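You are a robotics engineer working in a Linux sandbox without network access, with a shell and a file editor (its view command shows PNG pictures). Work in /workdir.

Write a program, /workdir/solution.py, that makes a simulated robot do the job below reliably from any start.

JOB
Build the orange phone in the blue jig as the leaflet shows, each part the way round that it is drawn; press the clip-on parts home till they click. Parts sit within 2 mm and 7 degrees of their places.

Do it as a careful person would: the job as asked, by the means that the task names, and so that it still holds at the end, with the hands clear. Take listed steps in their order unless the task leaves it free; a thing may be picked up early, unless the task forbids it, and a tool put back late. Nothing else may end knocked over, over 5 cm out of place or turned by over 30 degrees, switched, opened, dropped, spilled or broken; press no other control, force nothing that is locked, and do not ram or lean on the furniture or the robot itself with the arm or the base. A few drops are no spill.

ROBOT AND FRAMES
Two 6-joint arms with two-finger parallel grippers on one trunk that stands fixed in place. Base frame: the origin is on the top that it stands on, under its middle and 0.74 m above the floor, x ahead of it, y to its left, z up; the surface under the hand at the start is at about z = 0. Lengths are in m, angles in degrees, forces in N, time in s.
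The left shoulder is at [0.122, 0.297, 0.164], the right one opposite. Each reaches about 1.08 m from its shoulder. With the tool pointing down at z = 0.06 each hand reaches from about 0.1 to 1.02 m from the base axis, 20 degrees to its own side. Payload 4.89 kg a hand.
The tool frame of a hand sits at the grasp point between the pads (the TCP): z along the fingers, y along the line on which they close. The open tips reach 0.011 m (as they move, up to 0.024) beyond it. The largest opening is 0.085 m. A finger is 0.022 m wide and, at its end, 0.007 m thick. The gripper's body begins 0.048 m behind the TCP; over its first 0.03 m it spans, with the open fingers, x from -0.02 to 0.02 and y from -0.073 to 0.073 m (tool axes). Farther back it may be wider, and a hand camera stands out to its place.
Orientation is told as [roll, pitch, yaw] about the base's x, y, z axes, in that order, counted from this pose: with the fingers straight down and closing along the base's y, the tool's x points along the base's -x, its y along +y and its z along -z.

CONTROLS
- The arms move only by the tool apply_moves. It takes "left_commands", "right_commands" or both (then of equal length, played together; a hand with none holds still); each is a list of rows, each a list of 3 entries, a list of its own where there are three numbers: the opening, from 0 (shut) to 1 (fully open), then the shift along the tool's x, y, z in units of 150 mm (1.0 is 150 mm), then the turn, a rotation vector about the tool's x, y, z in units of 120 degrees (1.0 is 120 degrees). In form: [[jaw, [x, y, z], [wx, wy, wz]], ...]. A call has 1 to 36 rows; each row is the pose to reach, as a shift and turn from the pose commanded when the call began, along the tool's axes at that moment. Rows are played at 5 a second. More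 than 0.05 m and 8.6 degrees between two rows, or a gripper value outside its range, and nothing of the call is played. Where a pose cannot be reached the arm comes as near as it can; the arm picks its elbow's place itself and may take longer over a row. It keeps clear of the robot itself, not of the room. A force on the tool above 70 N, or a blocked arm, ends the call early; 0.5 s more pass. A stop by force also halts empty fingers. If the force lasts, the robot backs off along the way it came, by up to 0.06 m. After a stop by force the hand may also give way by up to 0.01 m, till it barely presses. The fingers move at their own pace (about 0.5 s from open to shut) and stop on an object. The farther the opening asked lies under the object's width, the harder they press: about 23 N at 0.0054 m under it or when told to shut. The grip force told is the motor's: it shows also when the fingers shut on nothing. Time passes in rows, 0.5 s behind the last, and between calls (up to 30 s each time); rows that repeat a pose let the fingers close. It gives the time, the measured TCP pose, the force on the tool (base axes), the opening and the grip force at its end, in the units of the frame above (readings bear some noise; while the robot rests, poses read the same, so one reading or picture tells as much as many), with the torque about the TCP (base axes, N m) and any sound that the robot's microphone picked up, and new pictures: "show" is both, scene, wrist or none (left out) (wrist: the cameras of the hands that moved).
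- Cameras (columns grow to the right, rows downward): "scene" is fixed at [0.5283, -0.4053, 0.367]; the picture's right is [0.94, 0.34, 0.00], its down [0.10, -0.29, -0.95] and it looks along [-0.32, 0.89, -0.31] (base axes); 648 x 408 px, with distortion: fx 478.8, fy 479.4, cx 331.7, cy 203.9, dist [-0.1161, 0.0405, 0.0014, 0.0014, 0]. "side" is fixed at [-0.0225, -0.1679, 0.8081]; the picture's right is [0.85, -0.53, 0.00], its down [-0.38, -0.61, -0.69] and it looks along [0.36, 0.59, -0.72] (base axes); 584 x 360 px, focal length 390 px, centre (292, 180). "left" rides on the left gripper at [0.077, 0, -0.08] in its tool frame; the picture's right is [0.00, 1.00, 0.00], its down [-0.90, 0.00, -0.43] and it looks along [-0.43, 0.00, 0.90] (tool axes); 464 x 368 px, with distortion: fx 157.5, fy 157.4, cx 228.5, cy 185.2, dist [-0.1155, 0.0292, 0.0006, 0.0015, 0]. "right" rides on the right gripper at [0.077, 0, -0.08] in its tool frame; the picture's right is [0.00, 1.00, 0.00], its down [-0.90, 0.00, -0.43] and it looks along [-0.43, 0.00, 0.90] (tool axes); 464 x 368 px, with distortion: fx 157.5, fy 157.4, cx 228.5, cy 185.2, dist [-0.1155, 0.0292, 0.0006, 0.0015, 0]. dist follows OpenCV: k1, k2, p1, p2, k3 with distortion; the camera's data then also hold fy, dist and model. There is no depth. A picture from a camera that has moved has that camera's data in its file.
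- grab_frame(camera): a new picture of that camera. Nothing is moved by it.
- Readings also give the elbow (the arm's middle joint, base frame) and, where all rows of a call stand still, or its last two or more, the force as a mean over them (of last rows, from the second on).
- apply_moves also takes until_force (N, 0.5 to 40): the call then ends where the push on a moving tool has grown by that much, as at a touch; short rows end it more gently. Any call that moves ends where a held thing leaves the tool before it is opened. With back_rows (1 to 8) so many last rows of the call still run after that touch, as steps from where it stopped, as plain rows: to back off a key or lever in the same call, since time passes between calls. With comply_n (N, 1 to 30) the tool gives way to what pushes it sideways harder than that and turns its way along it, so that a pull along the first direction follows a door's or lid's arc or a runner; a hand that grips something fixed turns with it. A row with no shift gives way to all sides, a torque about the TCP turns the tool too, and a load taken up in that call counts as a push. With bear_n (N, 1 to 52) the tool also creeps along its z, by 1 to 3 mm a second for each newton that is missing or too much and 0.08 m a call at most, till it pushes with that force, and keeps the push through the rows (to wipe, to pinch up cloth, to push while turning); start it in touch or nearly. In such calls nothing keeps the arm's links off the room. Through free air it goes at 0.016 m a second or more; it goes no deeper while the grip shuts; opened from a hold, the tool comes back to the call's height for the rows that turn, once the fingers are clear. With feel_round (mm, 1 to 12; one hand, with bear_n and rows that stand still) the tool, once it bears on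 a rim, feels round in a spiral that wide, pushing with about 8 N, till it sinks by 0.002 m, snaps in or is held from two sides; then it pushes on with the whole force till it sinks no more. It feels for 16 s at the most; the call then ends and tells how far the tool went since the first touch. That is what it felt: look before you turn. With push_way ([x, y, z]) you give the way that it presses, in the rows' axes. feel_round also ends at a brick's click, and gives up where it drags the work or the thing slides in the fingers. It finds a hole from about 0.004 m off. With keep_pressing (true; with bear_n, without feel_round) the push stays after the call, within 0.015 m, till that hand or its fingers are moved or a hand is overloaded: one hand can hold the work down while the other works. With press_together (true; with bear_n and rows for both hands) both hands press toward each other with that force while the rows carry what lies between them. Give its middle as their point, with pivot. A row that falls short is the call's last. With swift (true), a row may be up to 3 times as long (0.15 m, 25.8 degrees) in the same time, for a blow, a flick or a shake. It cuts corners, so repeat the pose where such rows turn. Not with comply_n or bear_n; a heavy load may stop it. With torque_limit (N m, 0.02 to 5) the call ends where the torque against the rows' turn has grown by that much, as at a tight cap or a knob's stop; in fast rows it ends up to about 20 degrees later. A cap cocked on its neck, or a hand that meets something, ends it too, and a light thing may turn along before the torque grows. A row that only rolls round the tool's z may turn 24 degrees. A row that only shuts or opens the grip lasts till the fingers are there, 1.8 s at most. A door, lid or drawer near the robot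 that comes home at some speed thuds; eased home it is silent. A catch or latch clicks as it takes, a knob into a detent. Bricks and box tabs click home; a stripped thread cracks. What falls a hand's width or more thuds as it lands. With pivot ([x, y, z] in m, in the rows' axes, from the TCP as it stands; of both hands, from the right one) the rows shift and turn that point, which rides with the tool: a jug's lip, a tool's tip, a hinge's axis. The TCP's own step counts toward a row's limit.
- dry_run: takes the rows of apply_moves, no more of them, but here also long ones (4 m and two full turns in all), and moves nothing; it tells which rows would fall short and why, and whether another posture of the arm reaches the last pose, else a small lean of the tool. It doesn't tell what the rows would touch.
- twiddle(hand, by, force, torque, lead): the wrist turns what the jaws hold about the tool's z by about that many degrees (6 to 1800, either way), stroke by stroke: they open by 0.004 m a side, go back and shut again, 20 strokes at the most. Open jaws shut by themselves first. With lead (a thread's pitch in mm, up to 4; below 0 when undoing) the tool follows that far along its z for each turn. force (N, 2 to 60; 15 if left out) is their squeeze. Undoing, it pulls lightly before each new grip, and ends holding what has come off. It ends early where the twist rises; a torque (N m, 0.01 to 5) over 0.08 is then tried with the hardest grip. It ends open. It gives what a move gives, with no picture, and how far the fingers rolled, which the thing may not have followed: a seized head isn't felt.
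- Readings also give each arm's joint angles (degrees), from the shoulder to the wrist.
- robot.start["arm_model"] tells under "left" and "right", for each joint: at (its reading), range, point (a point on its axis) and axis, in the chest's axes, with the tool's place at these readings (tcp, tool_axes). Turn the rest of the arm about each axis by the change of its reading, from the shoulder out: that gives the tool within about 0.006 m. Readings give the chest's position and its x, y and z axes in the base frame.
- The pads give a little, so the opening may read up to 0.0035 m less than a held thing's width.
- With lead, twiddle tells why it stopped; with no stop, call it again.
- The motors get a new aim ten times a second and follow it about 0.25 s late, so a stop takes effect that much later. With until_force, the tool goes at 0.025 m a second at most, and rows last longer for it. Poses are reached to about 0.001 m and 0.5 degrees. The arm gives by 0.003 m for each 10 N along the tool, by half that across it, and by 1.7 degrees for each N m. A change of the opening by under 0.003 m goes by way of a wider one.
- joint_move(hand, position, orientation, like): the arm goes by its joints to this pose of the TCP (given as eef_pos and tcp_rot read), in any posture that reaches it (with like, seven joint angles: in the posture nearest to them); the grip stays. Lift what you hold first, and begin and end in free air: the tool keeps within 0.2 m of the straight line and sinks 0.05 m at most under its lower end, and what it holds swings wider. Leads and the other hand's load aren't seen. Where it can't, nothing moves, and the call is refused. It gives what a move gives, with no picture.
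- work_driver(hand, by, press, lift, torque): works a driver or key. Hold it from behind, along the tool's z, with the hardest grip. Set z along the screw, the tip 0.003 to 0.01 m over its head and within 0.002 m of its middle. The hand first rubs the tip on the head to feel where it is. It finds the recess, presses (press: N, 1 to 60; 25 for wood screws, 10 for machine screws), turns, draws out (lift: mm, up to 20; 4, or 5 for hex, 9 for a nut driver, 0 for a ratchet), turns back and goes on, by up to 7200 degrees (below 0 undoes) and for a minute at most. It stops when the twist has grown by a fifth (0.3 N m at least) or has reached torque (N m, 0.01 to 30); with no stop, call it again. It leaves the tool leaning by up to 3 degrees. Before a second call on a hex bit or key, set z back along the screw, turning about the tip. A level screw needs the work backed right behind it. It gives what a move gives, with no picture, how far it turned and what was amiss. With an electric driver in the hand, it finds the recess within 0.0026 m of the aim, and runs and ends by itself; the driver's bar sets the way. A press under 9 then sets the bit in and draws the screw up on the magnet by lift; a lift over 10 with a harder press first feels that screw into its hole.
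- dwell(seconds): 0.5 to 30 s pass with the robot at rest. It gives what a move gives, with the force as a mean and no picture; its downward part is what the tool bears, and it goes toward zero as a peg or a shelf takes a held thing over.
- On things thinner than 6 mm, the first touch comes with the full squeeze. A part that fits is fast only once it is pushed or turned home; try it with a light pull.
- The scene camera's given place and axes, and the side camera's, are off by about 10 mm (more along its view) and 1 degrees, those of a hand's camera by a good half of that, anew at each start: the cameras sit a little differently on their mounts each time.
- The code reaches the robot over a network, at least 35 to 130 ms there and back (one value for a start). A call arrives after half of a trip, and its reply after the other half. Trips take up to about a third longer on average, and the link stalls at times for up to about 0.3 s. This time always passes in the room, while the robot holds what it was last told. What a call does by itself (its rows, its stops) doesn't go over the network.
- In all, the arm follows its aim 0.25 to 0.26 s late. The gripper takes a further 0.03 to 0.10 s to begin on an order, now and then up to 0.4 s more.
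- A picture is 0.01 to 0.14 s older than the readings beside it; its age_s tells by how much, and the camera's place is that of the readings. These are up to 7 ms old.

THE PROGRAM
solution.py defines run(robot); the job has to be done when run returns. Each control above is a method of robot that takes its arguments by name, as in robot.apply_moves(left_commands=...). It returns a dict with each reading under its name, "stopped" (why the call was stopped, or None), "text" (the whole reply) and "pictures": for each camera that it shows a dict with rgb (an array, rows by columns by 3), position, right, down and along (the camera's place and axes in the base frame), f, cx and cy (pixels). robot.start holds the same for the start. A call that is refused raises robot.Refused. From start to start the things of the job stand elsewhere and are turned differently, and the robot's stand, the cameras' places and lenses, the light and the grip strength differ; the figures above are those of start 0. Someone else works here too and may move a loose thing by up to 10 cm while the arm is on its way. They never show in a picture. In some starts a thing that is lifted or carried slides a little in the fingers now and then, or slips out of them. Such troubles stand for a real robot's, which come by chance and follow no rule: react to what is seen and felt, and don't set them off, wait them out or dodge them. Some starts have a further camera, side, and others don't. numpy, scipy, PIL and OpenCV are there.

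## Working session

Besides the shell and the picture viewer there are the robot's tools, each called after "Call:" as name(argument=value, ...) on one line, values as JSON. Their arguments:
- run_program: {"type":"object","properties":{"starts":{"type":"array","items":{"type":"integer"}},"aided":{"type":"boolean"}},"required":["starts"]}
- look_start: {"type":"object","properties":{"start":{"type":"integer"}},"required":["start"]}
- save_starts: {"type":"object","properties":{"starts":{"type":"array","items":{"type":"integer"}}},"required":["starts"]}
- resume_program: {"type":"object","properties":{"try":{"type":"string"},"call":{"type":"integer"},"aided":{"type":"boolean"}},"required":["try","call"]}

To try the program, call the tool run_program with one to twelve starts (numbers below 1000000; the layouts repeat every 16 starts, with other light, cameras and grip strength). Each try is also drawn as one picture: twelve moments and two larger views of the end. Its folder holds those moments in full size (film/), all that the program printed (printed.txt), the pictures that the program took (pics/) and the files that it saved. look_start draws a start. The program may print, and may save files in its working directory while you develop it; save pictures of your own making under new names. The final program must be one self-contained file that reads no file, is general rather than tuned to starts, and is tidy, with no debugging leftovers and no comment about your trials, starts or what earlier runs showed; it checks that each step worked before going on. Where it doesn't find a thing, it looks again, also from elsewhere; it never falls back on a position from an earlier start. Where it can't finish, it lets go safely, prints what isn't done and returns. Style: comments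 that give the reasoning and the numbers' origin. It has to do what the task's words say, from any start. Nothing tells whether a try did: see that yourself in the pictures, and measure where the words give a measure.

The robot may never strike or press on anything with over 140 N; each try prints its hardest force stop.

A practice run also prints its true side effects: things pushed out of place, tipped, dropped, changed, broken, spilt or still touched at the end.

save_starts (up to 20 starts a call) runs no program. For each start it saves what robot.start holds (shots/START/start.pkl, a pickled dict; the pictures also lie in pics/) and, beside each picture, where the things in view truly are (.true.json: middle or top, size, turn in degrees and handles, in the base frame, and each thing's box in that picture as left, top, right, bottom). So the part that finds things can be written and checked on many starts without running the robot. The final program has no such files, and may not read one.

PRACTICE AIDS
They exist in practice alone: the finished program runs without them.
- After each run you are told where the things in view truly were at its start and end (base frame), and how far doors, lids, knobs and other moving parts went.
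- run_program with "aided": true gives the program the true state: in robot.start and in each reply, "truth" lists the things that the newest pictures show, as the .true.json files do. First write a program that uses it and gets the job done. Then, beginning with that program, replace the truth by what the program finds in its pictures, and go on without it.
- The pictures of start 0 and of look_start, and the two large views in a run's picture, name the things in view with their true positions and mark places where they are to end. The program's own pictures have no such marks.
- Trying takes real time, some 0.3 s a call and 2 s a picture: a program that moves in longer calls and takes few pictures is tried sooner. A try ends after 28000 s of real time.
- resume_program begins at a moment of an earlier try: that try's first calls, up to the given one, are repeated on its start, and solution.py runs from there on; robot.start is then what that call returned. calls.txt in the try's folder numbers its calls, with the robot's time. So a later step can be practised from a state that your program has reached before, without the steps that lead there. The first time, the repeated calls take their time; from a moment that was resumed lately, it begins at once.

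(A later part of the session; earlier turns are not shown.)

```bash
cd /workdir; cat src/00_head.py src/10_view.py src/20_room.py
```

```text
import cv2
import numpy as np
from scipy.optimize import least_squares
from scipy.spatial.transform import Rotation

MM = 0.001


class Trouble(Exception):
    """A step did not work out; the message says what was seen or felt."""


def wrap(angle, period=360.0):
    """The angle (degrees) brought into -period/2 .. period/2."""
    return (angle + period / 2) % period - period / 2


def turn_z(angle):
    c, s = np.cos(np.radians(angle)), np.sin(np.radians(angle))
    return np.array([[c, -s, 0], [s, c, 0], [0, 0, 1.0]])


def turn_by(vector):
    """Rotation matrix of a rotation vector in degrees."""
    return cv2.Rodrigues(np.radians(np.asarray(vector, float)))[0]


def turn_of(matrix):
    """Rotation vector in degrees of a rotation matrix."""
    return Rotation.from_matrix(matrix).as_rotvec(degrees=True)


def yaw_of(matrix):
    return np.degrees(np.arctan2(matrix[1, 0], matrix[0, 0]))


def unit(vector):
    return vector / np.linalg.norm(vector, axis=-1, keepdims=True)


class Frame:
    """A rigid placement: origin p (m) and axes R (columns)."""

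    def __init__(self, p=(0, 0, 0), R=None):
        self.p = np.array(p, float)
        self.R = np.eye(3) if R is None else np.array(R, float)

    def __matmul__(self, other):
        return Frame(self.p + self.R @ other.p, self.R @ other.R)

    def __call__(self, points):
        return np.asarray(points, float) @ self.R.T + self.p

    def inverse(self):
        return Frame(-self.R.T @ self.p, self.R.T)

    def shifted(self, by):
        return Frame(self.p + by, self.R)

    @property
    def yaw(self):
        return yaw_of(self.R)

    @property
    def tilt(self):
        return np.degrees(np.arccos(min(1.0, abs(self.R[2, 2]))))


# ----------------------------------------------------------------------------------------------
# Pictures
# ----------------------------------------------------------------------------------------------
class Mount:
    """Where a camera truly sits, relative to the place that its pictures state."""

    def __init__(self):
        self.error = Frame()
        self.known = False


class View:
    """One picture with its camera. Pictures of a hand's camera also know the tool and its opening."""

    def __init__(self, picture, mount, side=None, opening=0.085):
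        self.image = np.asarray(picture["rgb"], np.float32)
        self.focal = np.array([picture["f"], picture.get("fy", picture["f"])])
        self.centre = np.array([picture["cx"], picture["cy"]])
        self.distortion = np.array(picture.get("dist", np.zeros(5)), float)
        u, _, vt = np.linalg.svd(np.array([picture["right"], picture["down"], picture["along"]]).T)
        self.stated = Frame(picture["position"], u @ vt)
        self.mount, self.side, self.opening = mount, side, opening
        self.tool = self.stated @ STATED_CAMERA.inverse() if side else None
        self._free = None

    @property
    def camera(self):
        return self.stated @ self.mount.error

    def project(self, points, camera=None):
        """Pixels of points in the base frame; far off the picture for points outside the lens's field."""
        camera = camera or self.camera
        local = (points - camera.p) @ camera.R
        x, y = np.moveaxis(local[..., :2] / np.maximum(local[..., 2:], 1e-4), -1, 0)
        k1, k2, p1, p2, k3 = self.distortion
        r2 = np.minimum(x * x + y * y, 7.0)
        gain = 1 + r2 * (k1 + r2 * (k2 + r2 * k3))
        bent = np.stack([x * gain + 2 * p1 * x * y + p2 * (r2 + 2 * np.minimum(x * x, 7.0)),
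                         y * gain + 2 * p2 * x * y + p1 * (r2 + 2 * np.minimum(y * y, 7.0))], -1)
        return np.clip(bent * self.focal + self.centre, -2000, 2000)

    @property
    def free(self):
        """1 where the picture shows the scene, 0 where the own gripper may hide it."""
        if self._free is None:
            self._free = np.ones(self.image.shape[:2], np.uint8)
            for corners in gripper_boxes(self.opening) if self.side else []:
                outline = cv2.convexHull(self.project(self.tool(corners)).astype(np.float32))
                cv2.fillConvexPoly(self._free, outline.round().astype(np.int32), 0)
            # An uncalibrated camera may be 0.01 m off, which is 12 pixels at the fingers.
            rim = 5 if self.mount.known else 27
            self._free = cv2.erode(self._free, np.ones((rim, rim), np.uint8))
        return self._free

    def plan(self, frame, size, step):
        """The picture as seen square-on to a frame's xy plane, and where it is valid.

        The result is centred on the frame; rows run along its x, columns along its y.
        """
        x, y = np.meshgrid(*[(np.arange(n) - (n - 1) / 2) * step for n in size], indexing="ij")
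        pixels = self.project(frame(np.stack([x, y, 0 * x], -1))).astype(np.float32)
        image = cv2.remap(self.image, pixels, None, cv2.INTER_LINEAR, borderMode=cv2.BORDER_REPLICATE)
        return image, cv2.remap(self.free, pixels, None, cv2.INTER_NEAREST) > 0

    def grain(self, point):
        """The size in m of a pixel on a level surface at this point; large where it is not shown."""
        pixels = self.project(np.asarray(point) + [[0, 0, 0], [MM, 0, 0], [0, MM, 0]])
        column, row = pixels[0].round().astype(int)
        height, width = self.free.shape
        if not (3 <= row < height - 3 and 3 <= column < width - 3 and self.free[row, column]):
            return 1.0
        return MM / np.linalg.svd(pixels[1:] - pixels[0])[1][1]


# The hand camera as the task states it: its place on the tool, and its right, down and along.
STATED_CAMERA = Frame([0.077, 0, -0.08], np.array([[0, 1, 0], [-0.9025, 0, -0.4307], [-0.4307, 0, 0.9025]]).T)


def fingertip(opening):
    """How far the tips reach beyond the TCP: the linkage swings them on an arc (measured by touch)."""
    return np.interp(opening, [0, 0.01, 0.017, 0.026, 0.034, 0.043, 0.051, 0.061, 0.069, 0.085],
                     [0.0238, 0.0243, 0.0241, 0.0237, 0.0231, 0.0221, 0.0208, 0.0186, 0.0163, 0.011])


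def gripper_boxes(opening):
    """Corners (tool axes) of convex pieces that cover the fingers, their linkage and the body."""
    tip, pad = fingertip(opening), opening / 2
    pieces = [[(0.011, pad, pad + 0.008, tip), (0.011, pad, pad + 0.014, tip - 0.038)],
              [(0.016, pad - 0.002, pad + 0.03, tip - 0.036), (0.02, 0.0, 0.073, -0.06)]]
    boxes = [np.array([[sx * x, sy * y, z] for x, y0, y1, z in piece for y in (y0, y1) for sx in (1, -1)])
             for piece in pieces for sy in (1, -1)]
    return boxes + [np.array([[x, y, z] for x in (-0.02, 0.02) for y in (-0.04, 0.04) for z in (-0.048, -0.08)])]


# ----------------------------------------------------------------------------------------------
# The room: walls and the leaflet, from where the green bench top ends
# ----------------------------------------------------------------------------------------------
def tint(image):
    """Colour without brightness: log of red and of blue over green."""
    logs = np.log(image + 4.0)
    return logs[..., ::2] - logs[..., 1:2]


def bench_maps(views, frame, size, step):
    """Per cell of the bench plane: in how many views it is green, and in how many it shows at all."""
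    green, seen = np.zeros(size, np.float32), np.zeros(size, np.float32)
    for view in views:
        image, valid = view.plan(frame, size, step)
        tints = tint(cv2.GaussianBlur(image, (0, 0), 0.7))
        likely = valid & (tints[..., 0] < -0.15) & (tints[..., 1] < -0.03)
        if likely.sum() > 200:
            bench = np.median(tints[likely], 0)
            green += valid & (np.linalg.norm(tints - bench, axis=-1) < 0.42 * np.linalg.norm(bench))
            seen += valid
    return green, seen


def survey_room(room, views, doubt):
    """Puts the side wall, the back wall and the leaflet into the room, each grown by doubt (m)."""
    step, size, middle = 0.004, (240, 560), np.array([0.42, 0.15, 0.0])
    green, seen = bench_maps(views, Frame(middle), size, step)
    x, y = [middle[i] + (np.arange(size[i]) - (size[i] - 1) / 2) * step for i in (0, 1)]
    bench = cv2.morphologyEx((green > 0).astype(np.uint8), cv2.MORPH_OPEN, np.ones((3, 3), np.uint8))
    # A wall stands where the rows or columns with bench in them end. The walls are square to the robot.
    side_wall = y[bench.sum(0) > 10].max()
    back_wall = x[bench.sum(1) > 10].max()
    room.put("side wall", Frame([0, side_wall - doubt, 0]), [((0, -1, 0), (0, 0, 0))])
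    room.put("back wall", Frame([back_wall - doubt, 0, 0]), [((-1, 0, 0), (0, 0, 0))])

    # The leaflet is an A3 sheet leaning back at 60 degrees on a foot 0.19 m deep. No view shows green
    # within that footprint, and some show green right round it.
    width, depth = 0.42, 0.19
    evidence = np.where(green > 0, 1.0, np.where(seen > 0, -1.0, 0.0)).astype(np.float32)
    u, v = np.meshgrid(np.arange(-12, 48) * step, np.arange(-66, 67) * step, indexing="ij")
    best = (-np.inf,)
    for yaw in np.arange(-10, 10.1, 0.5):
        a, b, _ = np.moveaxis(np.stack([u, v, 0 * u], -1) @ turn_z(yaw), -1, 0)
        outside = np.maximum(-a, abs(b) - width / 2)
        weights = np.where(outside < -0.016, -0.2, np.where(outside < 0.016, np.clip(outside / step, -1, 1), 0))
        scores = cv2.matchTemplate(evidence, (weights * (a < depth - 0.03)).astype(np.float32), cv2.TM_CCORR)
        scores[x[12:][:len(scores)] > back_wall - depth + 0.03] = -np.inf
        scores[x[12:][:len(scores)] < back_wall - depth - 0.12] = -np.inf
        scores[:, y[66:][:scores.shape[1]] > side_wall - width / 2] = -np.inf
        scores[:, y[66:][:scores.shape[1]] < side_wall - 1.0] = -np.inf
        row, column = np.unravel_index(scores.argmax(), scores.shape)
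        if scores[row, column] > best[0]:
            best = (scores[row, column], Frame([x[row + 12], y[column + 66], 0], turn_z(yaw)))
    leaflet = best[1]
    slope = [((-0.866, 0, 0.5), (-doubt, 0, 0)), ((0, 0, 1), (0, 0, 0.26 + doubt))]
    room.put("leaflet", leaflet, slope + [((0, s, 0), (0, s * (width / 2 + doubt), 0)) for s in (1, -1)])
    # Another job's leaflet stands farther right, over 0.5 m on.
    room.put("next leaflet", Frame(leaflet.p - [0.03, 0.65, 0]), slope + [((0, 1, 0), (0, 0, 0))])
    return side_wall, back_wall, leaflet
```

```bash
cd /workdir; cat src/30_fit.py src/35_parts.py
```

```text
# ----------------------------------------------------------------------------------------------
# Shapes, and fitting them to pictures
# ----------------------------------------------------------------------------------------------
def box(x, y, length, width, corner=0.0):
    """Outline (mm) of a rectangle about x, y with rounded corners."""
    angles = np.radians([q * 90 + a for q in range(4) for a in ((0, 22.5, 45, 67.5, 90) if corner else (45,))])
    signs = np.repeat([[1, 1], [-1, 1], [-1, -1], [1, -1]], len(angles) // 4, 0)
    return [x, y] + signs * [length / 2 - corner, width / 2 - corner] + corner * np.c_[np.cos(angles), np.sin(angles)]


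def disc(x, y, diameter):
    angles = np.radians(np.arange(0, 360, 15))
    return [x, y] + diameter / 2 * np.c_[np.cos(angles), np.sin(angles)]


def solid(outline, bottom, top, colour, foot=None):
    """A convex block between two heights (mm); foot is its outline at the bottom, if that differs."""
    rings = [np.c_[ring, np.full(len(ring), z)] * MM for ring, z in ((outline, top), (outline if foot is None else foot, bottom))]
    return [(*rings, colour)]


def mark(outline, height, colour):
    """A flat print, or a hole, on a face."""
    return solid(outline, height + 0.01, height + 0.01, colour)


class Shape:
    """Blocks in a part's own axes: x along the phone to its bottom end, z up from the part's foot.

    level is the height (mm) of the face that shows most.
    """

    FINE = 3            # samples per cell and axis when drawing
    SIDE_SHADE = 0.6    # upright faces get about this share of a top face's light

    def __init__(self, level, *solids):
        self.level = level * MM
        self.solids = sorted(sum(solids, []), key=lambda s: s[0][0, 2])
        self.colours = ["ground"] + sorted({colour for _, _, colour in self.solids})
        self.points = np.vstack([ring for top, foot, _ in self.solids for ring in (top, foot)])

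    def cast(self, points, eye):
        """Where the rays from the eye through these points meet the level."""
        return eye[:2] + (points[:, :2] - eye[:2]) * (eye[2] - self.level) / np.maximum(eye[2] - points[:, 2:], MM)

    def draw(self, eye, middle, size, step):
        """Each colour's share of each cell of a plan (as View.plan gives it), seen from the eye."""
        canvas = np.zeros(np.multiply(size, self.FINE), np.uint8)
        origin = (np.array(canvas.shape) - 1) / 2
        for top, foot, colour in self.solids:
            rings = [((self.cast(ring, eye) - middle) * self.FINE / step + origin)[:, ::-1] for ring in (top, foot)]
            # Filling includes the outline's own samples, so it is drawn in by half a sample.
            rings = [((r - 0.5 * np.sign(np.round(r - r.mean(0), 3))) * 16).round().astype(np.int32) for r in rings]
            index = 2 * self.colours.index(colour)
            if foot[0, 2] < top[0, 2]:
                cv2.fillConvexPoly(canvas, cv2.convexHull(np.vstack(rings)), index + 1, shift=4)
            cv2.fillConvexPoly(canvas, rings[0], index, shift=4)
        rows, columns = np.ogrid[:canvas.shape[0], :canvas.shape[1]]
        count = 2 * len(self.colours)
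        cells = (rows // self.FINE * size[1] + columns // self.FINE) * count + canvas
        shares = np.bincount(cells.ravel(), minlength=size[0] * size[1] * count).reshape(*size, count)
        shares = shares.astype(np.float32) / self.FINE ** 2
        return shares[..., ::2] + self.SIDE_SHADE * shares[..., 1::2]


def blur(image, sigma):
    return cv2.GaussianBlur(image, (0, 0), sigma).reshape(image.shape)


class Comparison:
    """A shape drawn at a pose and compared with a view.

    Each colour's value is solved for, and only detail of about the size soft (m) or a pixel is
    compared, so light, colour cast, gloss and soft shadows hardly matter. Gives the normal equations
    (weight, pull) for a small shift and turn of the shape about its origin in the base's axes.
    """

    def __init__(self, view, shape, pose, soft=0.0):
        eye = pose.inverse()(view.camera.p)
        pixel = np.linalg.norm(eye - [0, 0, shape.level]) / view.focal[0]
        smooth = np.hypot(0.6 * pixel, soft)
        sigma = step = np.hypot(0.45 * pixel, smooth)       # the camera's own blur is about 0.45 pixels
        outline = shape.cast(shape.points, eye)
        low, high = outline.min(0) - 5 * sigma, outline.max(0) + 5 * sigma
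        middle, size = (low + high) / 2, np.minimum((high - low) / step, 900).astype(int) + 1
        fine = 1 if step < 1.2 * pixel else 3
        image, valid = view.plan(pose @ Frame([*middle, shape.level]), fine * size, step / fine)
        centres = np.s_[fine // 2::fine, fine // 2::fine]
        image, valid = blur(image, fine * smooth / step)[centres].copy(), valid[centres]
        shares = blur(shape.draw(eye, middle, size, step), 0.96)
        valid = cv2.erode(valid.astype(np.uint8), np.ones((5, 5), np.uint8)) > 0
        valid &= blur(shares[..., 0], 1.5) < 0.995
        self.shown = np.sum(valid * (1 - shares[..., 0])) / np.sum(1 - shares[..., 0])
        self.weight, self.pull, self.explained = np.zeros((6, 6)), np.zeros(6), 0.0
        if valid.sum() < 40:
            return
        means = (shares[valid] ** 3).T @ image[valid] / ((shares[valid] ** 3).sum(0)[:, None] + 1e-9)
        detail, layers = [a - 0.9 * blur(a, 2.5) for a in (image, shares)]
        seen, drawn = detail[valid], layers[valid]
        trust = np.ones((len(seen), 1), np.float32)
        for _ in range(2):
            ridge = 0.15 * np.eye(len(means))
            colours = np.linalg.solve(drawn.T @ (drawn * trust) + ridge, drawn.T @ (seen * trust) + ridge @ means)
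            miss = seen - drawn @ colours.astype(np.float32)
            energy = np.zeros(size, np.float32)
            energy[valid] = (miss ** 2).sum(1)
            # Glints, neighbours and hard shadows leave large misses; those places count less.
            scale = 2 * energy[valid].mean() + 3.0
            trust = 1 / (1 + blur(energy, 1.0)[valid][:, None] / scale)
        predicted = layers @ colours.astype(np.float32)
        slopes = [cv2.Sobel(predicted, cv2.CV_32F, dx, 1 - dx, ksize=1)[valid] / (2 * step) for dx in (0, 1)]
        x, y = ((np.argwhere(valid) - (size - 1) / 2) * step + middle).T
        z, one, nil = shape.level + 0 * x, 1 + 0 * x, 0 * x
        rise = np.stack([nil, nil, one, y, -x, nil], 1) / (eye[2] - shape.level)
        motion = [np.stack([one, nil, nil, nil, z, -y], 1) + rise * (x - eye[0])[:, None],
                  np.stack([nil, one, nil, -z, nil, x], 1) + rise * (y - eye[1])[:, None]]
        # Neighbouring cells share their errors, so about ten of them count as one measurement.
        trust = trust[:, 0] / (10 * np.sum(trust * miss ** 2) / trust.sum() + 10)
        for slope, moves in zip(slopes, motion):
            self.pull -= moves.T @ (trust * (slope * miss).sum(1))
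            for other_slope, other_moves in zip(slopes, motion):
                self.weight += moves.T @ (other_moves * (trust * (slope * other_slope).sum(1))[:, None])
        axes = np.kron(np.eye(2), pose.R)
        self.weight, self.pull = axes @ self.weight @ axes.T, axes @ self.pull
        self.explained = 1 - np.sum(miss ** 2) / np.sum((seen - seen.mean(0)) ** 2)
        self.colours, self.image, self.shares, self.valid = colours, image, shares, valid
        self.detail, self.predicted = detail, predicted


def nudged(pose, change):
    """A pose shifted and turned about its origin by a six-vector (m, radians; base axes)."""
    return Frame(pose.p + change[:3], turn_by(np.degrees(change[3:])) @ pose.R)


def offset(pose, reference):
    return np.r_[pose.p - reference.p, np.radians(turn_of(pose.R @ reference.R.T))]


def fit(views, shape, guess, doubt, softs=(1.2 * MM, 0.6 * MM, 0.0)):
    """The pose at which the shape agrees best with the views, and the last comparisons.

    doubt is how far the guess may be off: sideways, in height (m), in tilt and in yaw (degrees).
    """
    prior = np.diag(1 / np.array([doubt[0], doubt[0], doubt[1], *np.radians([doubt[2], doubt[2], doubt[3]])]) ** 2)
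    pose, reach = guess, np.linalg.norm(shape.points, axis=1).max()
    for soft in softs:
        for _ in range(6):
            compared = [Comparison(view, shape, pose, soft) for view in views]
            change = np.linalg.solve(prior + sum(c.weight for c in compared),
                                     sum(c.pull for c in compared) - prior @ offset(pose, guess))
            moved = np.linalg.norm(change[:3]) + reach * np.linalg.norm(change[3:])
            pose = nudged(pose, change * min(1.0, (2 * soft + MM) / (moved + 1e-9)))
            if moved < 0.03 * MM + 0.15 * soft:
                break
    return pose, compared
# ----------------------------------------------------------------------------------------------
# The jig and the parts. All sizes are in mm, measured in close pictures of the hand cameras.
# ----------------------------------------------------------------------------------------------
BOTH = (1, -1)
CORNERS = [(i, j) for i in BOTH for j in BOTH]


def rim(outline, bottom, top, colour="black", closed=True):
    """The thin walls round a pocket. They lean outward, so they funnel a part in."""
    walls = []
    for a, b in zip(outline[:None if closed else -1], np.roll(outline, -1, 0)):
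        out = unit(np.array([b[1] - a[1], a[0] - b[0]]))
        foot = np.array([a, b, b + 0.7 * out, a + 0.7 * out])
        walls += solid(foot + 0.45 * out, bottom, top, colour, foot)
    return walls


def block(length, width, height, colour, *details):
    return Shape(height, solid(box(0, 0, length, width), 0, height, colour), *details)


def bracket(length, *details):
    """A thin plate on two legs."""
    legs = [solid(box(0, s * 27.5, length - 2, 1), 0, 8, "leg") for s in BOTH]
    return Shape(8.8, *legs, solid(box(0, 0, length, 56.7), 8, 8.8, "black"), *details)


JIG_PAD = 15.8
JIG = Shape(
    7.9, solid(box(0, 0, 198, 111, 6), 0, 7.9, "blue"), mark(np.array([[-82, 10], [-96.3, 0], [-82, -10]]), 7.9, "red"),
    solid(box(0, 0, 133, 49), 7.9, JIG_PAD, "black"),
    *[solid(disc(91 * i, 47 * j, 6.3), 7.9, 9, "steel") + solid(box(60.5 * i, 33.5 * j, 18, 4), 7.9, 20.7, "white")
      + solid(box(71.5 * i, 22.2 * j, 4, 18), 7.9, 20.7, "white") for i, j in CORNERS])

FRAME = Shape(
    4, solid(box(0, 0, 138, 62, 5), 0, 2, "glass"), solid(box(0, 0, 133.7, 57.8, 4), 2, 4, "plate"),
    mark(np.array([[-32.5, -2], [-39.7, -7], [-32.5, -12]]), 4, "red"),
    *[rim(outline, 4, 6) for outline in (box(-57.5, -17, 13.6, 9.6), box(-58.5, 0, 9.6, 13.6), box(-58.5, 17, 10.6, 10.6),
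                                         box(54, 16.5, 17.6, 17.6), disc(54, -19.5, 11.6))],
    *[rim(([17, 0] + [i, j] * np.array([[24.3, 17.3], [24.3, 26.3], [15.3, 26.3]]))[::i * j], 4, 6, closed=False)
      for i, j in CORNERS],
    *[solid(disc(x, y, 4.6), 4, 5.1, "post") for x, y in ((-45, 21), (-29.5, 0), (-14, -21), (48, 3), (60, 3))],
    *[solid(disc(x, y, 4.6), 4, 5.1, "gold") + solid(disc(x, y, 0.8), 5.1, 8, "gold", disc(x, y, 2))
      for x, y in ((-45, -21), (-14, 21), (48, -8), (60, -8))])

MAIN_BOARD = block(
    38.6, 52.8, 1.3, "board", *[mark(disc(15.3 * s, 20.7 * s, 2.7), 1.3, "hole") for s in BOTH],
    rim(box(-10.5, 16.5, 14.4, 14.4), 1.3, 3), rim(box(-10.5, 0, 11.4, 11.4), 1.3, 3),
    rim(box(8.5, -9.5, 14.2, 8.2), 1.3, 3, "steel"), solid(box(14.5, -21, 4, 8), 1.3, 2.5, "white"),
    *[mark(outline, 1.3, "gold") for outline in (box(-10.5, 16.5, 9, 3), box(-10.5, 0, 6, 3), box(8, 6.5, 18, 18),
                                                 box(-7.5, -16, 10, 12), *[box(x, -9.5, 1.2, 5) for x in (4.5, 8.5, 12.5)])],
    solid(box(8, 6.5, 16, 16), 1.3, 2.7, "black"), solid(box(-7.5, -16, 8, 10), 1.3, 2.7, "black"))

PORT_BOARD = block(
    19.8, 17.6, 1.1, "blue", *[mark(disc(6 * s, -5, 2.8), 1.1, "hole") for s in BOTH],
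    solid(box(-5.5, 3.1, 4, 8), 1.1, 2.4, "white"), solid(box(6.3, 3.1, 7.1, 8.6), 1.1, 4, "steel"))

LINK_STRIP = Shape(
    1.6, solid(np.array([[-10, -14.1], [10, 7.1], [10, 14.1], [-10, -7.1]]), 1, 1.6, "orange"),
    *[solid(box(20 * s, 10.6 * s, 20.3, 7), 1, 1.6, "orange") + solid(box(31.75 * s, 10.6 * s, 6, 9), 0, 2.2, "black")
      + mark(box(31.75 * s, 10.6 * s, 5, 7.4), 2.2, "steel") for s in BOTH])

BACK_COVER = Shape(
    13.5, solid(box(0, 0, 138, 62, 5), 0, 13.5, "orange"), rim(box(-40, 8.25, 15.3, 33.4), 13.5, 14.9),
    *[mark(disc(x, y, diameter), 13.5, "hole") for x, y, diameter in ((-40, 16.5, 9.8), (-40, 0, 8.6), (-20.5, 0, 13.8))])


class Part:
    """A part, its place in the phone and how it is handled.

    place: x, y and the foot's height in the frame's axes. symmetry: the turn (degrees) after which it
    looks the same, 0 if round. grip: the direction in which the fingers close (degrees from the part's x),
    the width there, the middle between the pads (x, y) and the height of the fingertips on the part.
    """

    def __init__(self, name, shape, place, symmetry, grip):
        self.name, self.shape, self.symmetry = name, shape, symmetry
        self.place = Frame(np.array(place) * MM)
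        self.closing, self.width, self.grip = grip[0], grip[1] * MM, np.array(grip[2:]) * MM


PARTS = [
    Part("phone frame", FRAME, (0, 0, 0), 360, (90, 62, 0, 0, -0.5)),
    Part("earpiece", block(8.6, 12.6, 5, "white", mark(box(0, 0, 4, 9, 1.7), 5, "grey")),
         (-58.5, 0, 4), 180, (0, 8.6, 0, 0, 2.8)),
    Part("selfie camera", block(9.6, 9.6, 4.7, "purple", solid(disc(0, 0, 6.5), 4.7, 5.1, "black")),
         (-58.5, 17, 4), 90, (0, 9.6, 0, 3, 2.7)),
    Part("headphone jack", block(12.6, 8.6, 5, "red", *[mark(box(0, 2 * s, 9, 1.1), 5, "gold") for s in BOTH]),
         (-57.5, -17, 4), 180, (0, 12.6, 0, -3, 2.8)),
    Part("loudspeaker", block(16.6, 16.6, 5, "black", mark(disc(0, 0, 13), 5, "grey")),
         (54, 16.5, 4), 90, (0, 16.6, 0, 0, 2.8)),
    Part("vibration motor", Shape(4.5, solid(disc(0, 0, 10.6), 0, 4.5, "steel"), mark(disc(0, 0, 8.4), 4.5, "blue")),
         (54, -19.5, 4), 0, (0, 10.6, 0, -3, 2.6)),
    Part("main board", MAIN_BOARD, (-29.5, 0, 5.1), 360, (90, 52.8, 0, 0, -0.5)),
    Part("port board", PORT_BOARD, (54, -3, 5.1), 360, (0, 19.8, 0, -1, -0.5)),
    Part("wide camera", block(10.6, 10.6, 4.5, "gold", solid(disc(0, 0, 7.7), 4.5, 6, "black")),
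         (-40, 0, 6.4), 90, (90, 10.6, 3, 0, 2.4)),
    Part("main camera", block(13.6, 13.6, 4.5, "black", solid(disc(0, 0, 9.4), 4.5, 6.1, "ring"), mark(disc(0, 0, 6.6), 6.1, "lens")),
         (-40, 16.5, 6.4), 90, (0, 13.6, 0, 2.5, 2.7)),
    Part("square shield", block(17.7, 17.7, 3.7, "steel", *[mark(disc(4.5 * i, 4.5 * j, 1.15), 3.7, "black") for i, j in CORNERS]),
         (-21.5, 6.5, 6.4), 90, (90, 17.7, 2, 0, 2.0)),
    Part("card reader", block(13.8, 7.9, 3.3, "yellow", mark(box(0, 0, 9, 4.9), 3.3, "steel")),
         (-21, -9.5, 6.4), 180, (0, 13.8, 0, -5.5, 1.8)),
    Part("copper shield", block(9.8, 11.8, 3.7, "copper", *[mark(disc(2.5 * i, 3 * j, 1.15), 3.7, "black") for i, j in CORNERS]),
         (-37, -16, 6.4), 180, (0, 9.8, 0, -9, 2.0)),
    Part("battery", block(47.4, 51.6, 5.3, "teal", mark(box(-19.6, 0, 7.1, 50.6), 5.3, "cream")),
         (17, 0, 4), 360, (90, 51.6, 0, 0, 2.0)),
    Part("link strip", LINK_STRIP, (16.75, -10.5, 8.4), 180, (136.7, 4.8, 0, 0, 1.0)),
    Part("large bracket", bracket(38.7, mark(disc(-10.5, 16.5, 11.8), 8.8, "hole"), mark(disc(-10.5, 0, 10), 8.8, "hole"),
                                  mark(box(8, 21, 12, 3), 8.8, "gold"), mark(box(8, -19, 12, 8), 8.8, "gold"),
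                                  rim(disc(8.9, 0, 12.5), 8.8, 10.3, "ring")),
         (-29.5, 0, 4), 360, (90, 56.7, 0, 0, 4.5)),
    Part("small bracket", bracket(18.8, *[mark(box(0, 18 * s, 12, 6), 8.8, "gold") for s in BOTH]),
         (54, 0, 4), 180, (90, 56.7, 0, 0, 4.5)),
    Part("fingerprint reader", Shape(3.9, solid(disc(0, 0, 11.7), 0, 3.9, "green"), mark(disc(0, 0, 11.7), 3.9, "steel"),
                                     mark(disc(0, 0, 9.4), 3.91, "green")),
         (-20.6, 0, 12.8), 0, (90, 11.7, 0, 0, 2.0)),
    Part("back cover", BACK_COVER, (0, 0, 2), 360, (90, 62, 0, 0, 7)),
    Part("camera cover", Shape(3.6, solid(box(0, 0, 14.5, 32.6, 2), 0, 3.6, "black"),
                               *[solid(disc(0, 8.2 * s, 10), 3.6, 4.3, "ring") + mark(disc(0, 8.2 * s, 7.1), 4.3, "lens") for s in BOTH]),
         (-40, 8.25, 15.5), 180, (0, 14.5, 0, 0, 1.8)),
]
```

```bash
cd /workdir; cat src/40_kin.py src/50_rig.py
```

```text
# ----------------------------------------------------------------------------------------------
# The arms' geometry, and paths that keep them clear of the room and of each other
# ----------------------------------------------------------------------------------------------
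# Link sizes are those of robot.start["arm_model"]; the right arm mirrors the left one in y.
SHOULDER = np.array([0.06, 0.42, 0.164])
UPPER_ARM, FOREARM, WRIST_LINK, TOOL_LENGTH = 0.425, 0.392, 0.100, 0.242
UPPER_OFFSET, FOREARM_OFFSET, TOOL_OFFSET = 0.138, 0.007, 0.134
SIDE = {"left": 1.0, "right": -1.0}
OTHER = {"left": "right", "right": "left"}
DOWN = np.diag([-1.0, 1.0, -1.0])                 # the tool's axes at roll = pitch = yaw = 0
CAMERA_ON_TOOL = np.array([0.077, 0.0, -0.08])
MARGIN = 0.008                                    # least gap between the arm's hull and anything else
SHY = 0.016                                       # the robot itself refuses to come nearer to its own body

# Balls (x, y, z, radius; tool axes) that cover gripper, linkage, camera and the box behind it.
GRIPPER_BALLS = np.array([
    [0, 0, -0.135, 0.042], [0, 0, -0.10, 0.042], [0, 0, -0.065, 0.033],
    [0, 0.04, -0.08, 0.027], [0, -0.04, -0.08, 0.027],
    [0.08, 0, -0.092, 0.022], [0.055, 0, -0.105, 0.015], [-0.052, 0, -0.095, 0.025]])


def chain(points, radius, count):
    """Balls along the straight line between two points."""
    a, b = np.array(points, float)
    return [[*(a + t * (b - a)), radius] for t in np.linspace(0, 1, count)]


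# The mast between the arms as the fixed cameras show it: foot, plate, leaning pole and head.
MAST_BALLS = np.array(
    chain([(0, 0, 0.02), (0, 0, 0.06)], 0.055, 2) + chain([(-0.10, 0, 0.095), (0.072, 0, 0.095)], 0.028, 8)
    + chain([(0, 0, 0.11), (-0.16, 0, 0.75)], 0.024, 22) + chain([(-0.16, 0, 0.78), (-0.16, 0, 0.9)], 0.025, 4)
    + chain([(-0.13, -0.11, 0.9), (-0.13, 0.11, 0.9)], 0.06, 5))


def tool_frame(p, yaw, lean=(0, 0, 0)):
    """The tool at p pointing down with this yaw, then leaned by a rotation vector in its own axes."""
    return Frame(p, turn_z(yaw) @ DOWN @ turn_by(lean))


def posture(side, tools, opening=0.085):
    """Inverse kinematics of one arm, elbow up, for a list of tool frames.

    Returns the balls that cover the arm (poses x balls x 4), how many degrees are left to the
    nearest joint limit (below 0: out of reach), and heading and roll of the first and last joint.
    """
    mirror = np.array([1.0, SIDE[side], 1.0])
    p = np.array([t.p for t in tools]) * mirror
    R = np.array([t.R for t in tools]) * mirror[:, None] * mirror
    axis = R[:, :, 2]
    wrist = p - TOOL_LENGTH * axis
    out = wrist[:, :2] - SHOULDER[:2]
    distance = np.linalg.norm(out, axis=1)
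    heading = np.arctan2(out[:, 1], out[:, 0]) + np.arcsin(np.minimum(1, TOOL_OFFSET / distance))
    ahead = np.stack([np.cos(heading), np.sin(heading), 0 * heading], 1)
    outward = np.stack([-np.sin(heading), np.cos(heading), 0 * heading], 1)
    link = unit(np.cross(axis, outward))
    hub = wrist - WRIST_LINK * link
    reach, rise = np.sum((hub - SHOULDER) * ahead, 1), hub[:, 2] - SHOULDER[2]
    cosine = (reach ** 2 + rise ** 2 - UPPER_ARM ** 2 - FOREARM ** 2) / (2 * UPPER_ARM * FOREARM)
    bend = np.arccos(np.clip(cosine, -1, 1))
    lift = np.arctan2(reach, rise) - np.arctan2(FOREARM * np.sin(bend), UPPER_ARM + FOREARM * np.cos(bend))
    roll = np.degrees(np.arctan2(np.sum(axis * np.cross(link, R[:, :, 0]), 1), -np.sum(link * R[:, :, 0], 1)))
    # Bent by under 12 degrees the elbow is too near to stretched; past 159 the wrist nears the upper arm.
    slack = np.min([np.degrees(bend) - 12, 158.5 - np.degrees(bend), 174 - abs(roll),
                    165 - abs(np.degrees(heading)), 1000 * (distance - TOOL_OFFSET - 0.02)], 0)

    elbow = SHOULDER + UPPER_ARM * (np.sin(lift)[:, None] * ahead + np.cos(lift)[:, None] * [0, 0, 1])
    shoulder = SHOULDER + 0 * p
    fore = hub + (TOOL_OFFSET - FOREARM_OFFSET) * outward
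    tubes = [(shoulder - [0, 0, 0.13], shoulder + [0, 0, 0.01], 0.068, 3),
             (shoulder - 0.07 * outward, shoulder - 0.158 * outward, 0.062, 3),
             (shoulder - UPPER_OFFSET * outward, elbow - UPPER_OFFSET * outward, 0.054, 11),
             (elbow - 0.158 * outward, elbow, 0.062, 4),
             (elbow - FOREARM_OFFSET * outward, fore, 0.044, 11),
             (fore + 0.02 * outward, hub, 0.044, 5),
             (hub - 0.02 * link, wrist, 0.044, 4),
             (wrist - 0.02 * axis, wrist + 0.08 * axis, 0.044, 4)]
    balls = [np.c_[a + t * (b - a), np.full(len(p), r)] for a, b, r, n in tubes for t in np.linspace(0, 1, n)]
    # The linkage spans 0.073 m a side when open and about 0.055 m when shut.
    finger, knuckle = opening / 2 + 0.005, 0.033 + 0.2 * opening
    fingers = [[0, s * y, z, r] for s in (1, -1)
               for y, z, r in ((finger, 0.005, 0.013), (finger + 0.006, -0.022, 0.018), (knuckle, -0.052, 0.023))]
    for ball in np.vstack([GRIPPER_BALLS, fingers]):
        balls.append(np.c_[p + R @ ball[:3], np.full(len(p), ball[3])])
    return np.stack(balls, 1) * [*mirror, 1], slack, np.degrees(heading), roll


OWN_TRUNK, OWN_HAND = slice(0, 17), slice(37, None)     # balls of base to upper arm; of wrist and hand


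def ball_gap(a, b):
    """Least gap between two sets of balls, for each pose of the first."""
    gaps = np.linalg.norm(a[..., :, None, :3] - b[..., None, :, :3], axis=-1)
    return (gaps - a[..., :, None, 3] - b[..., None, :, 3]).min((-1, -2))


class Room:
    """What stands in the arms' way: convex solids, each a list of planes (outward normal, offset)."""

    def __init__(self):
        self.solids = {}

    def put(self, name, frame, planes):
        normals = unit(np.array([n for n, _ in planes], float)) @ frame.R.T
        points = frame([point for _, point in planes])
        self.solids[name] = (normals, np.sum(normals * points, 1))

    def gap(self, balls):
        gap = np.minimum(ball_gap(balls[:, 3:], MAST_BALLS), ball_gap(balls[:, OWN_HAND], balls[:, OWN_TRUNK]) - SHY)
        moving = balls[:, 3:]
        for normals, offsets in self.solids.values():
            outside = (moving[..., :3] @ normals.T - offsets).max(-1) - moving[..., 3]
            gap = np.minimum(gap, outside.min(1))
        return gap


def blend(side, start, goal, swing):
    """Tool frames from start to goal, at most 0.01 m and 2 degrees apart.

    The tool goes straight, or with swing in an arc round the shoulder. It turns the way that keeps
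    the last joint within its range.
    """
    _, _, heading, roll = posture(side, [start, goal])
    yaw = SIDE[side] * (heading + roll)
    leans = [turn_of(tool_frame(t.p, y).R.T @ t.R) for t, y in zip((start, goal), yaw)]
    centre = SHOULDER[:2] * [1, SIDE[side]]
    ends = [complex(*(t.p[:2] - centre)) for t in (start, goal)]
    sweep = np.angle(ends[1] / ends[0])
    length = np.linalg.norm(goal.p - start.p) + swing * 0.5 * abs(sweep) * max(map(abs, ends))
    turn = abs(yaw[1] - yaw[0]) + np.linalg.norm(leans[1] - leans[0])
    frames = []
    for t in np.linspace(0, 1, 2 + int(max(length / 0.01, turn / 2))):
        p = start.p + t * (goal.p - start.p)
        if swing:
            z = ends[0] * np.exp(1j * sweep * t) * (1 + t * (abs(ends[1] / ends[0]) - 1))
            p[:2] = centre + [z.real, z.imag]
        frames.append(tool_frame(p, yaw[0] + t * (yaw[1] - yaw[0]), leans[0] + t * (leans[1] - leans[0])))
    return frames


def polar_tool(side, heading, reach, z, roll=0.0):
    """The upright tool for a heading of the first joint, a reach along it and a roll of the last."""
    c, s = np.cos(np.radians(heading)), np.sin(np.radians(heading))
    x, y = SHOULDER[0] + reach * c + TOOL_OFFSET * s, SHOULDER[1] + reach * s - TOOL_OFFSET * c
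    return tool_frame([x, SIDE[side] * y, z], SIDE[side] * (heading + roll))


def clearance(room, side, tools, opening, other=None):
    """For each tool frame the arm's least gap to the room and the other arm; -1 where out of reach."""
    balls, slack, _, _ = posture(side, tools, opening)
    gap = room.gap(balls)
    if other is not None:
        gap = np.minimum(gap, ball_gap(balls[:, 3:], other) - SHY)
    return np.where(slack < 0, -1.0, gap)


def find_path(room, side, start, goal, opening, other):
    """A clear path as a list of tool frames, or None. It may be as tight as its own ends are."""
    ends = clearance(room, side, [start, goal], opening, other)
    if ends[1] < MARGIN / 2:
        return None

    def leg(a, b):
        for swing in (False, True):
            frames = blend(side, a, b, swing)
            checked = frames[::-2]
            # Away from its ends the path keeps 0.02 m, since the arm lags and cuts corners.
            needed = np.min([np.full(len(checked), 0.02)] + [
                gap - 0.002 + 0.1 * np.linalg.norm([f.p - end.p for f in checked], axis=1)
                for gap, end in zip(np.maximum(ends, -0.05), (start, goal))], 0)
            if np.all(clearance(room, side, checked, opening, other) >= needed):
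                return frames
        return None

    direct = leg(start, goal)
    if direct:
        return direct
    _, _, heading, roll = posture(side, [start, goal])
    low = min(start.p[2], goal.p[2])
    stops = [polar_tool(side, h, r, z, q)
             for h in np.linspace(heading.min() - 15, heading.max() + 15, 7) for r in (0.25, 0.35, 0.45, 0.55, 0.65)
             for z in (low, low + 0.1, 0.35, 0.5) for q in {roll[0], roll[1], roll.mean()}]
    stops += [end.shifted([dx, 0, dz]) for end in (start, goal) for dx in (0, -0.08) for dz in (0.05, 0.15, 0.3)]
    stops = [s for s, gap in zip(stops, clearance(room, side, stops, opening, other)) if gap > 0.02]
    stops.sort(key=lambda s: np.linalg.norm(s.p - start.p) + np.linalg.norm(s.p - goal.p))
    outward, inward = [], []
    for stop in stops[:80]:
        first, last = leg(start, stop), leg(stop, goal)
        if first and last:
            return first + last[1:]
        outward += [first] * bool(first)
        inward += [last] * bool(last)
    for first in outward[::max(1, len(outward) // 8)]:
        for last in inward[::max(1, len(inward) // 8)]:
            middle = leg(first[-1], last[0])
            if middle:
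                return first + middle[1:] + last[1:]
    return None


# ----------------------------------------------------------------------------------------------
# Moving the hands
# ----------------------------------------------------------------------------------------------
FULL_OPENING = 0.085
GIVE = 0.0003           # the arm gives by this many m for each N along the tool


class Hand:
    """One arm with its gripper and camera. Lengths are in m and in the base frame."""

    def __init__(self, rig, side):
        self.rig, self.side = rig, side
        self.mount = Mount()
        self.jaw = min(rig.reply[side + "_gripper_width"], FULL_OPENING)      # the opening asked for
        self.bias = np.zeros(3)
        self.aim = self.tool                                                  # the pose commanded
        self.sounds = []

    def reading(self, name):
        return self.rig.reply[f"{self.side}_{name}"]

    @property
    def other(self):
        return self.rig.hands[OTHER[self.side]]

    @property
    def opening(self):
        return self.reading("gripper_width")

    @property
    def tool(self):
        turn = Rotation.from_euler("xyz", self.reading("tcp_rot"), degrees=True).as_matrix()
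        return Frame(self.reading("eef_pos") + self.bias, turn @ DOWN)

    @property
    def force(self):
        return np.array(self.rig.reply.get(self.side + "_mean force", self.reading("force")))

    @property
    def balls(self):
        return posture(self.side, [self.tool], self.opening)[0][0]

    def take_in(self, picture):
        """The view of a picture taken at rest. Parts are measured by the camera's stated place, so the
        TCP reading, which is up to some mm off that, is shifted to agree with it."""
        view = View(picture, self.mount, self.side, self.opening)
        miss = view.tool.p - self.tool.p
        miss *= 1.0 if np.linalg.norm(miss) > 0.6 * MM else 0.5
        self.bias, self.aim = self.bias + miss, self.aim.shifted(miss)
        return view

    def look(self):
        self.hold(show="wrist")
        return self.take_in(self.rig.reply["pictures"][self.side])

    def play(self, steps, **options):
        """One call of apply_moves; steps are frames relative to the pose commanded at its start."""
        rows = [[self.jaw / FULL_OPENING, np.round(s.p / 0.15, 7).tolist(), np.round(turn_of(s.R) / 120, 7).tolist()]
                for s in steps]
        self.rig.reply = self.rig.robot.apply_moves(**{self.side + "_commands": rows}, **options)
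        self.sounds += [line for line in self.rig.reply["text"].lower().splitlines() if "sound" in line]
        return self.rig.reply["stopped"]

    def hold(self, rows=1, **options):
        return self.play([Frame()] * rows, **options)

    def rows(self, tools, **options):
        """Moves through these tool frames. The arm stops up to 1 mm from what is commanded, anew at each
        move, so the commanded pose is kept track of and only drawn slowly toward the readings."""
        back = self.aim.inverse()
        stopped = self.play([back @ tool for tool in tools], **options)
        miss = offset(self.tool, tools[-1])
        lost = stopped or np.linalg.norm(miss[:3]) > 1.8 * MM or np.linalg.norm(miss[3:]) > 0.015
        self.aim = self.tool if lost else nudged(tools[-1], 0.3 * miss)
        return stopped

    def settle(self, goal, within, turn=0.35):
        """Asks for a pose again and again until the arm happens to stop within these mm (tool axes) of it."""
        for attempt in range(60):
            miss, slack = goal.inverse() @ self.tool, 1 + attempt / 25
            square = np.abs(turn_of(miss.R)).max() <= turn * slack
            if square and np.all(np.abs(miss.p) <= np.multiply(within, MM * slack)):
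                return attempt
            if self.rows([Frame(goal.p, self.aim.R if square else goal.R)]):
                break
        raise Trouble(f"the {self.side} hand does not come to rest at {goal.p.round(3)}")

    def bear(self, force, rows):
        """Creeps along the tool's z until it pushes with this force. Rows that stand still keep it on its line."""
        stopped = self.hold(rows, bear_n=force)
        self.aim = self.tool @ Frame([0, 0, self.push * GIVE])
        return stopped

    @property
    def push(self):
        return -self.force @ self.tool.R[:, 2]

    def follow(self, path, speed=0.2):
        """Runs along a path from blend or find_path, easing in and out."""
        tools, last = [], path[0]
        for index, tool in enumerate(path[1:], 1):
            # Path frames are 0.01 m and 2 degrees apart; rows may be 0.05 m and 8.6 degrees.
            limit = min(speed / 5, 0.015 * (1 + len(tools)), 0.01 + 0.005 * (len(path) - index))
            if (index == len(path) - 1 or np.linalg.norm(path[index + 1].p - last.p) > limit
                    or np.linalg.norm(turn_of(last.R.T @ path[index + 1].R)) > 7.2):
                tools.append(tool)
                last = tool
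        while tools:
            chunk, tools = tools[:22], tools[22:]
            stopped = self.rows(chunk)
            if stopped:
                raise Trouble(f"the {self.side} arm was stopped on its way: {stopped}")
            miss = self.tool.inverse() @ chunk[-1]
            if np.linalg.norm(miss.p) > 0.008 or np.linalg.norm(turn_of(miss.R)) > 1.3:
                raise Trouble(f"the {self.side} arm fell short of {chunk[-1].p.round(3)}")

    def room_for(self, tools, opening=None):
        """The least gap to the room over these tool frames, whatever the other arm does."""
        return clearance(self.rig.room, self.side, tools, self.opening if opening is None else opening).min()

    def path_to(self, goal):
        return find_path(self.rig.room, self.side, self.tool, goal, max(self.opening, self.jaw), self.other.balls)

    def go(self, goal, then=(), speed=0.2):
        """Goes to a tool frame by a clear path. The other arm makes way for it, and for the frames to come."""
        opening = max(self.opening, self.jaw)
        wanted = [goal, *then]
        balls = posture(self.side, wanted, opening)[0]
        path = ball_gap(balls[:, 3:], self.other.balls).min() > SHY + MARGIN and self.path_to(goal)
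        if not path:
            free_run = find_path(self.rig.room, self.side, self.tool, goal, opening, None)
            if not free_run:
                raise Trouble(f"no clear way for the {self.side} arm to {goal.p.round(3)}")
            self.other.make_way(posture(self.side, wanted + free_run[::-4], opening)[0])
            path = self.path_to(goal)
            if not path:
                raise Trouble(f"the {self.other.side} arm cannot make way for the other")
        self.follow(path, speed)

    def make_way(self, balls):
        """Parks this arm where it leaves most room for the other, whose balls over its coming poses are given."""
        roll = np.clip(posture(self.side, [self.tool])[3][0], -90, 90)
        parks = [polar_tool(self.side, heading, reach, z, roll) for heading in range(-105, 106, 15)
                 for reach in (0.22, 0.32, 0.45) for z in (0.3, 0.45, 0.62)]
        parks = [p for p, gap in zip(parks, clearance(self.rig.room, self.side, parks, self.opening)) if gap > 0.025]
        gaps = np.array([ball_gap(balls[:, 3:], own).min() for own in posture(self.side, parks, self.opening)[0]])
        travel = np.linalg.norm([p.p - self.tool.p for p in parks], axis=1)
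        for index in np.argsort(0.02 * travel - np.minimum(gaps, 0.12))[:12]:
            path = self.path_to(parks[index])
            if path:
                return self.follow(path)

    def set_jaw(self, opening):
        self.jaw = float(np.clip(opening, 0, FULL_OPENING))
        self.hold()


class Rig:
    """The robot, its latest reply and what is known of the room."""

    def __init__(self, robot):
        self.robot, self.reply, self.room = robot, robot.start, Room()
        self.hands = {side: Hand(self, side) for side in SIDE}
```

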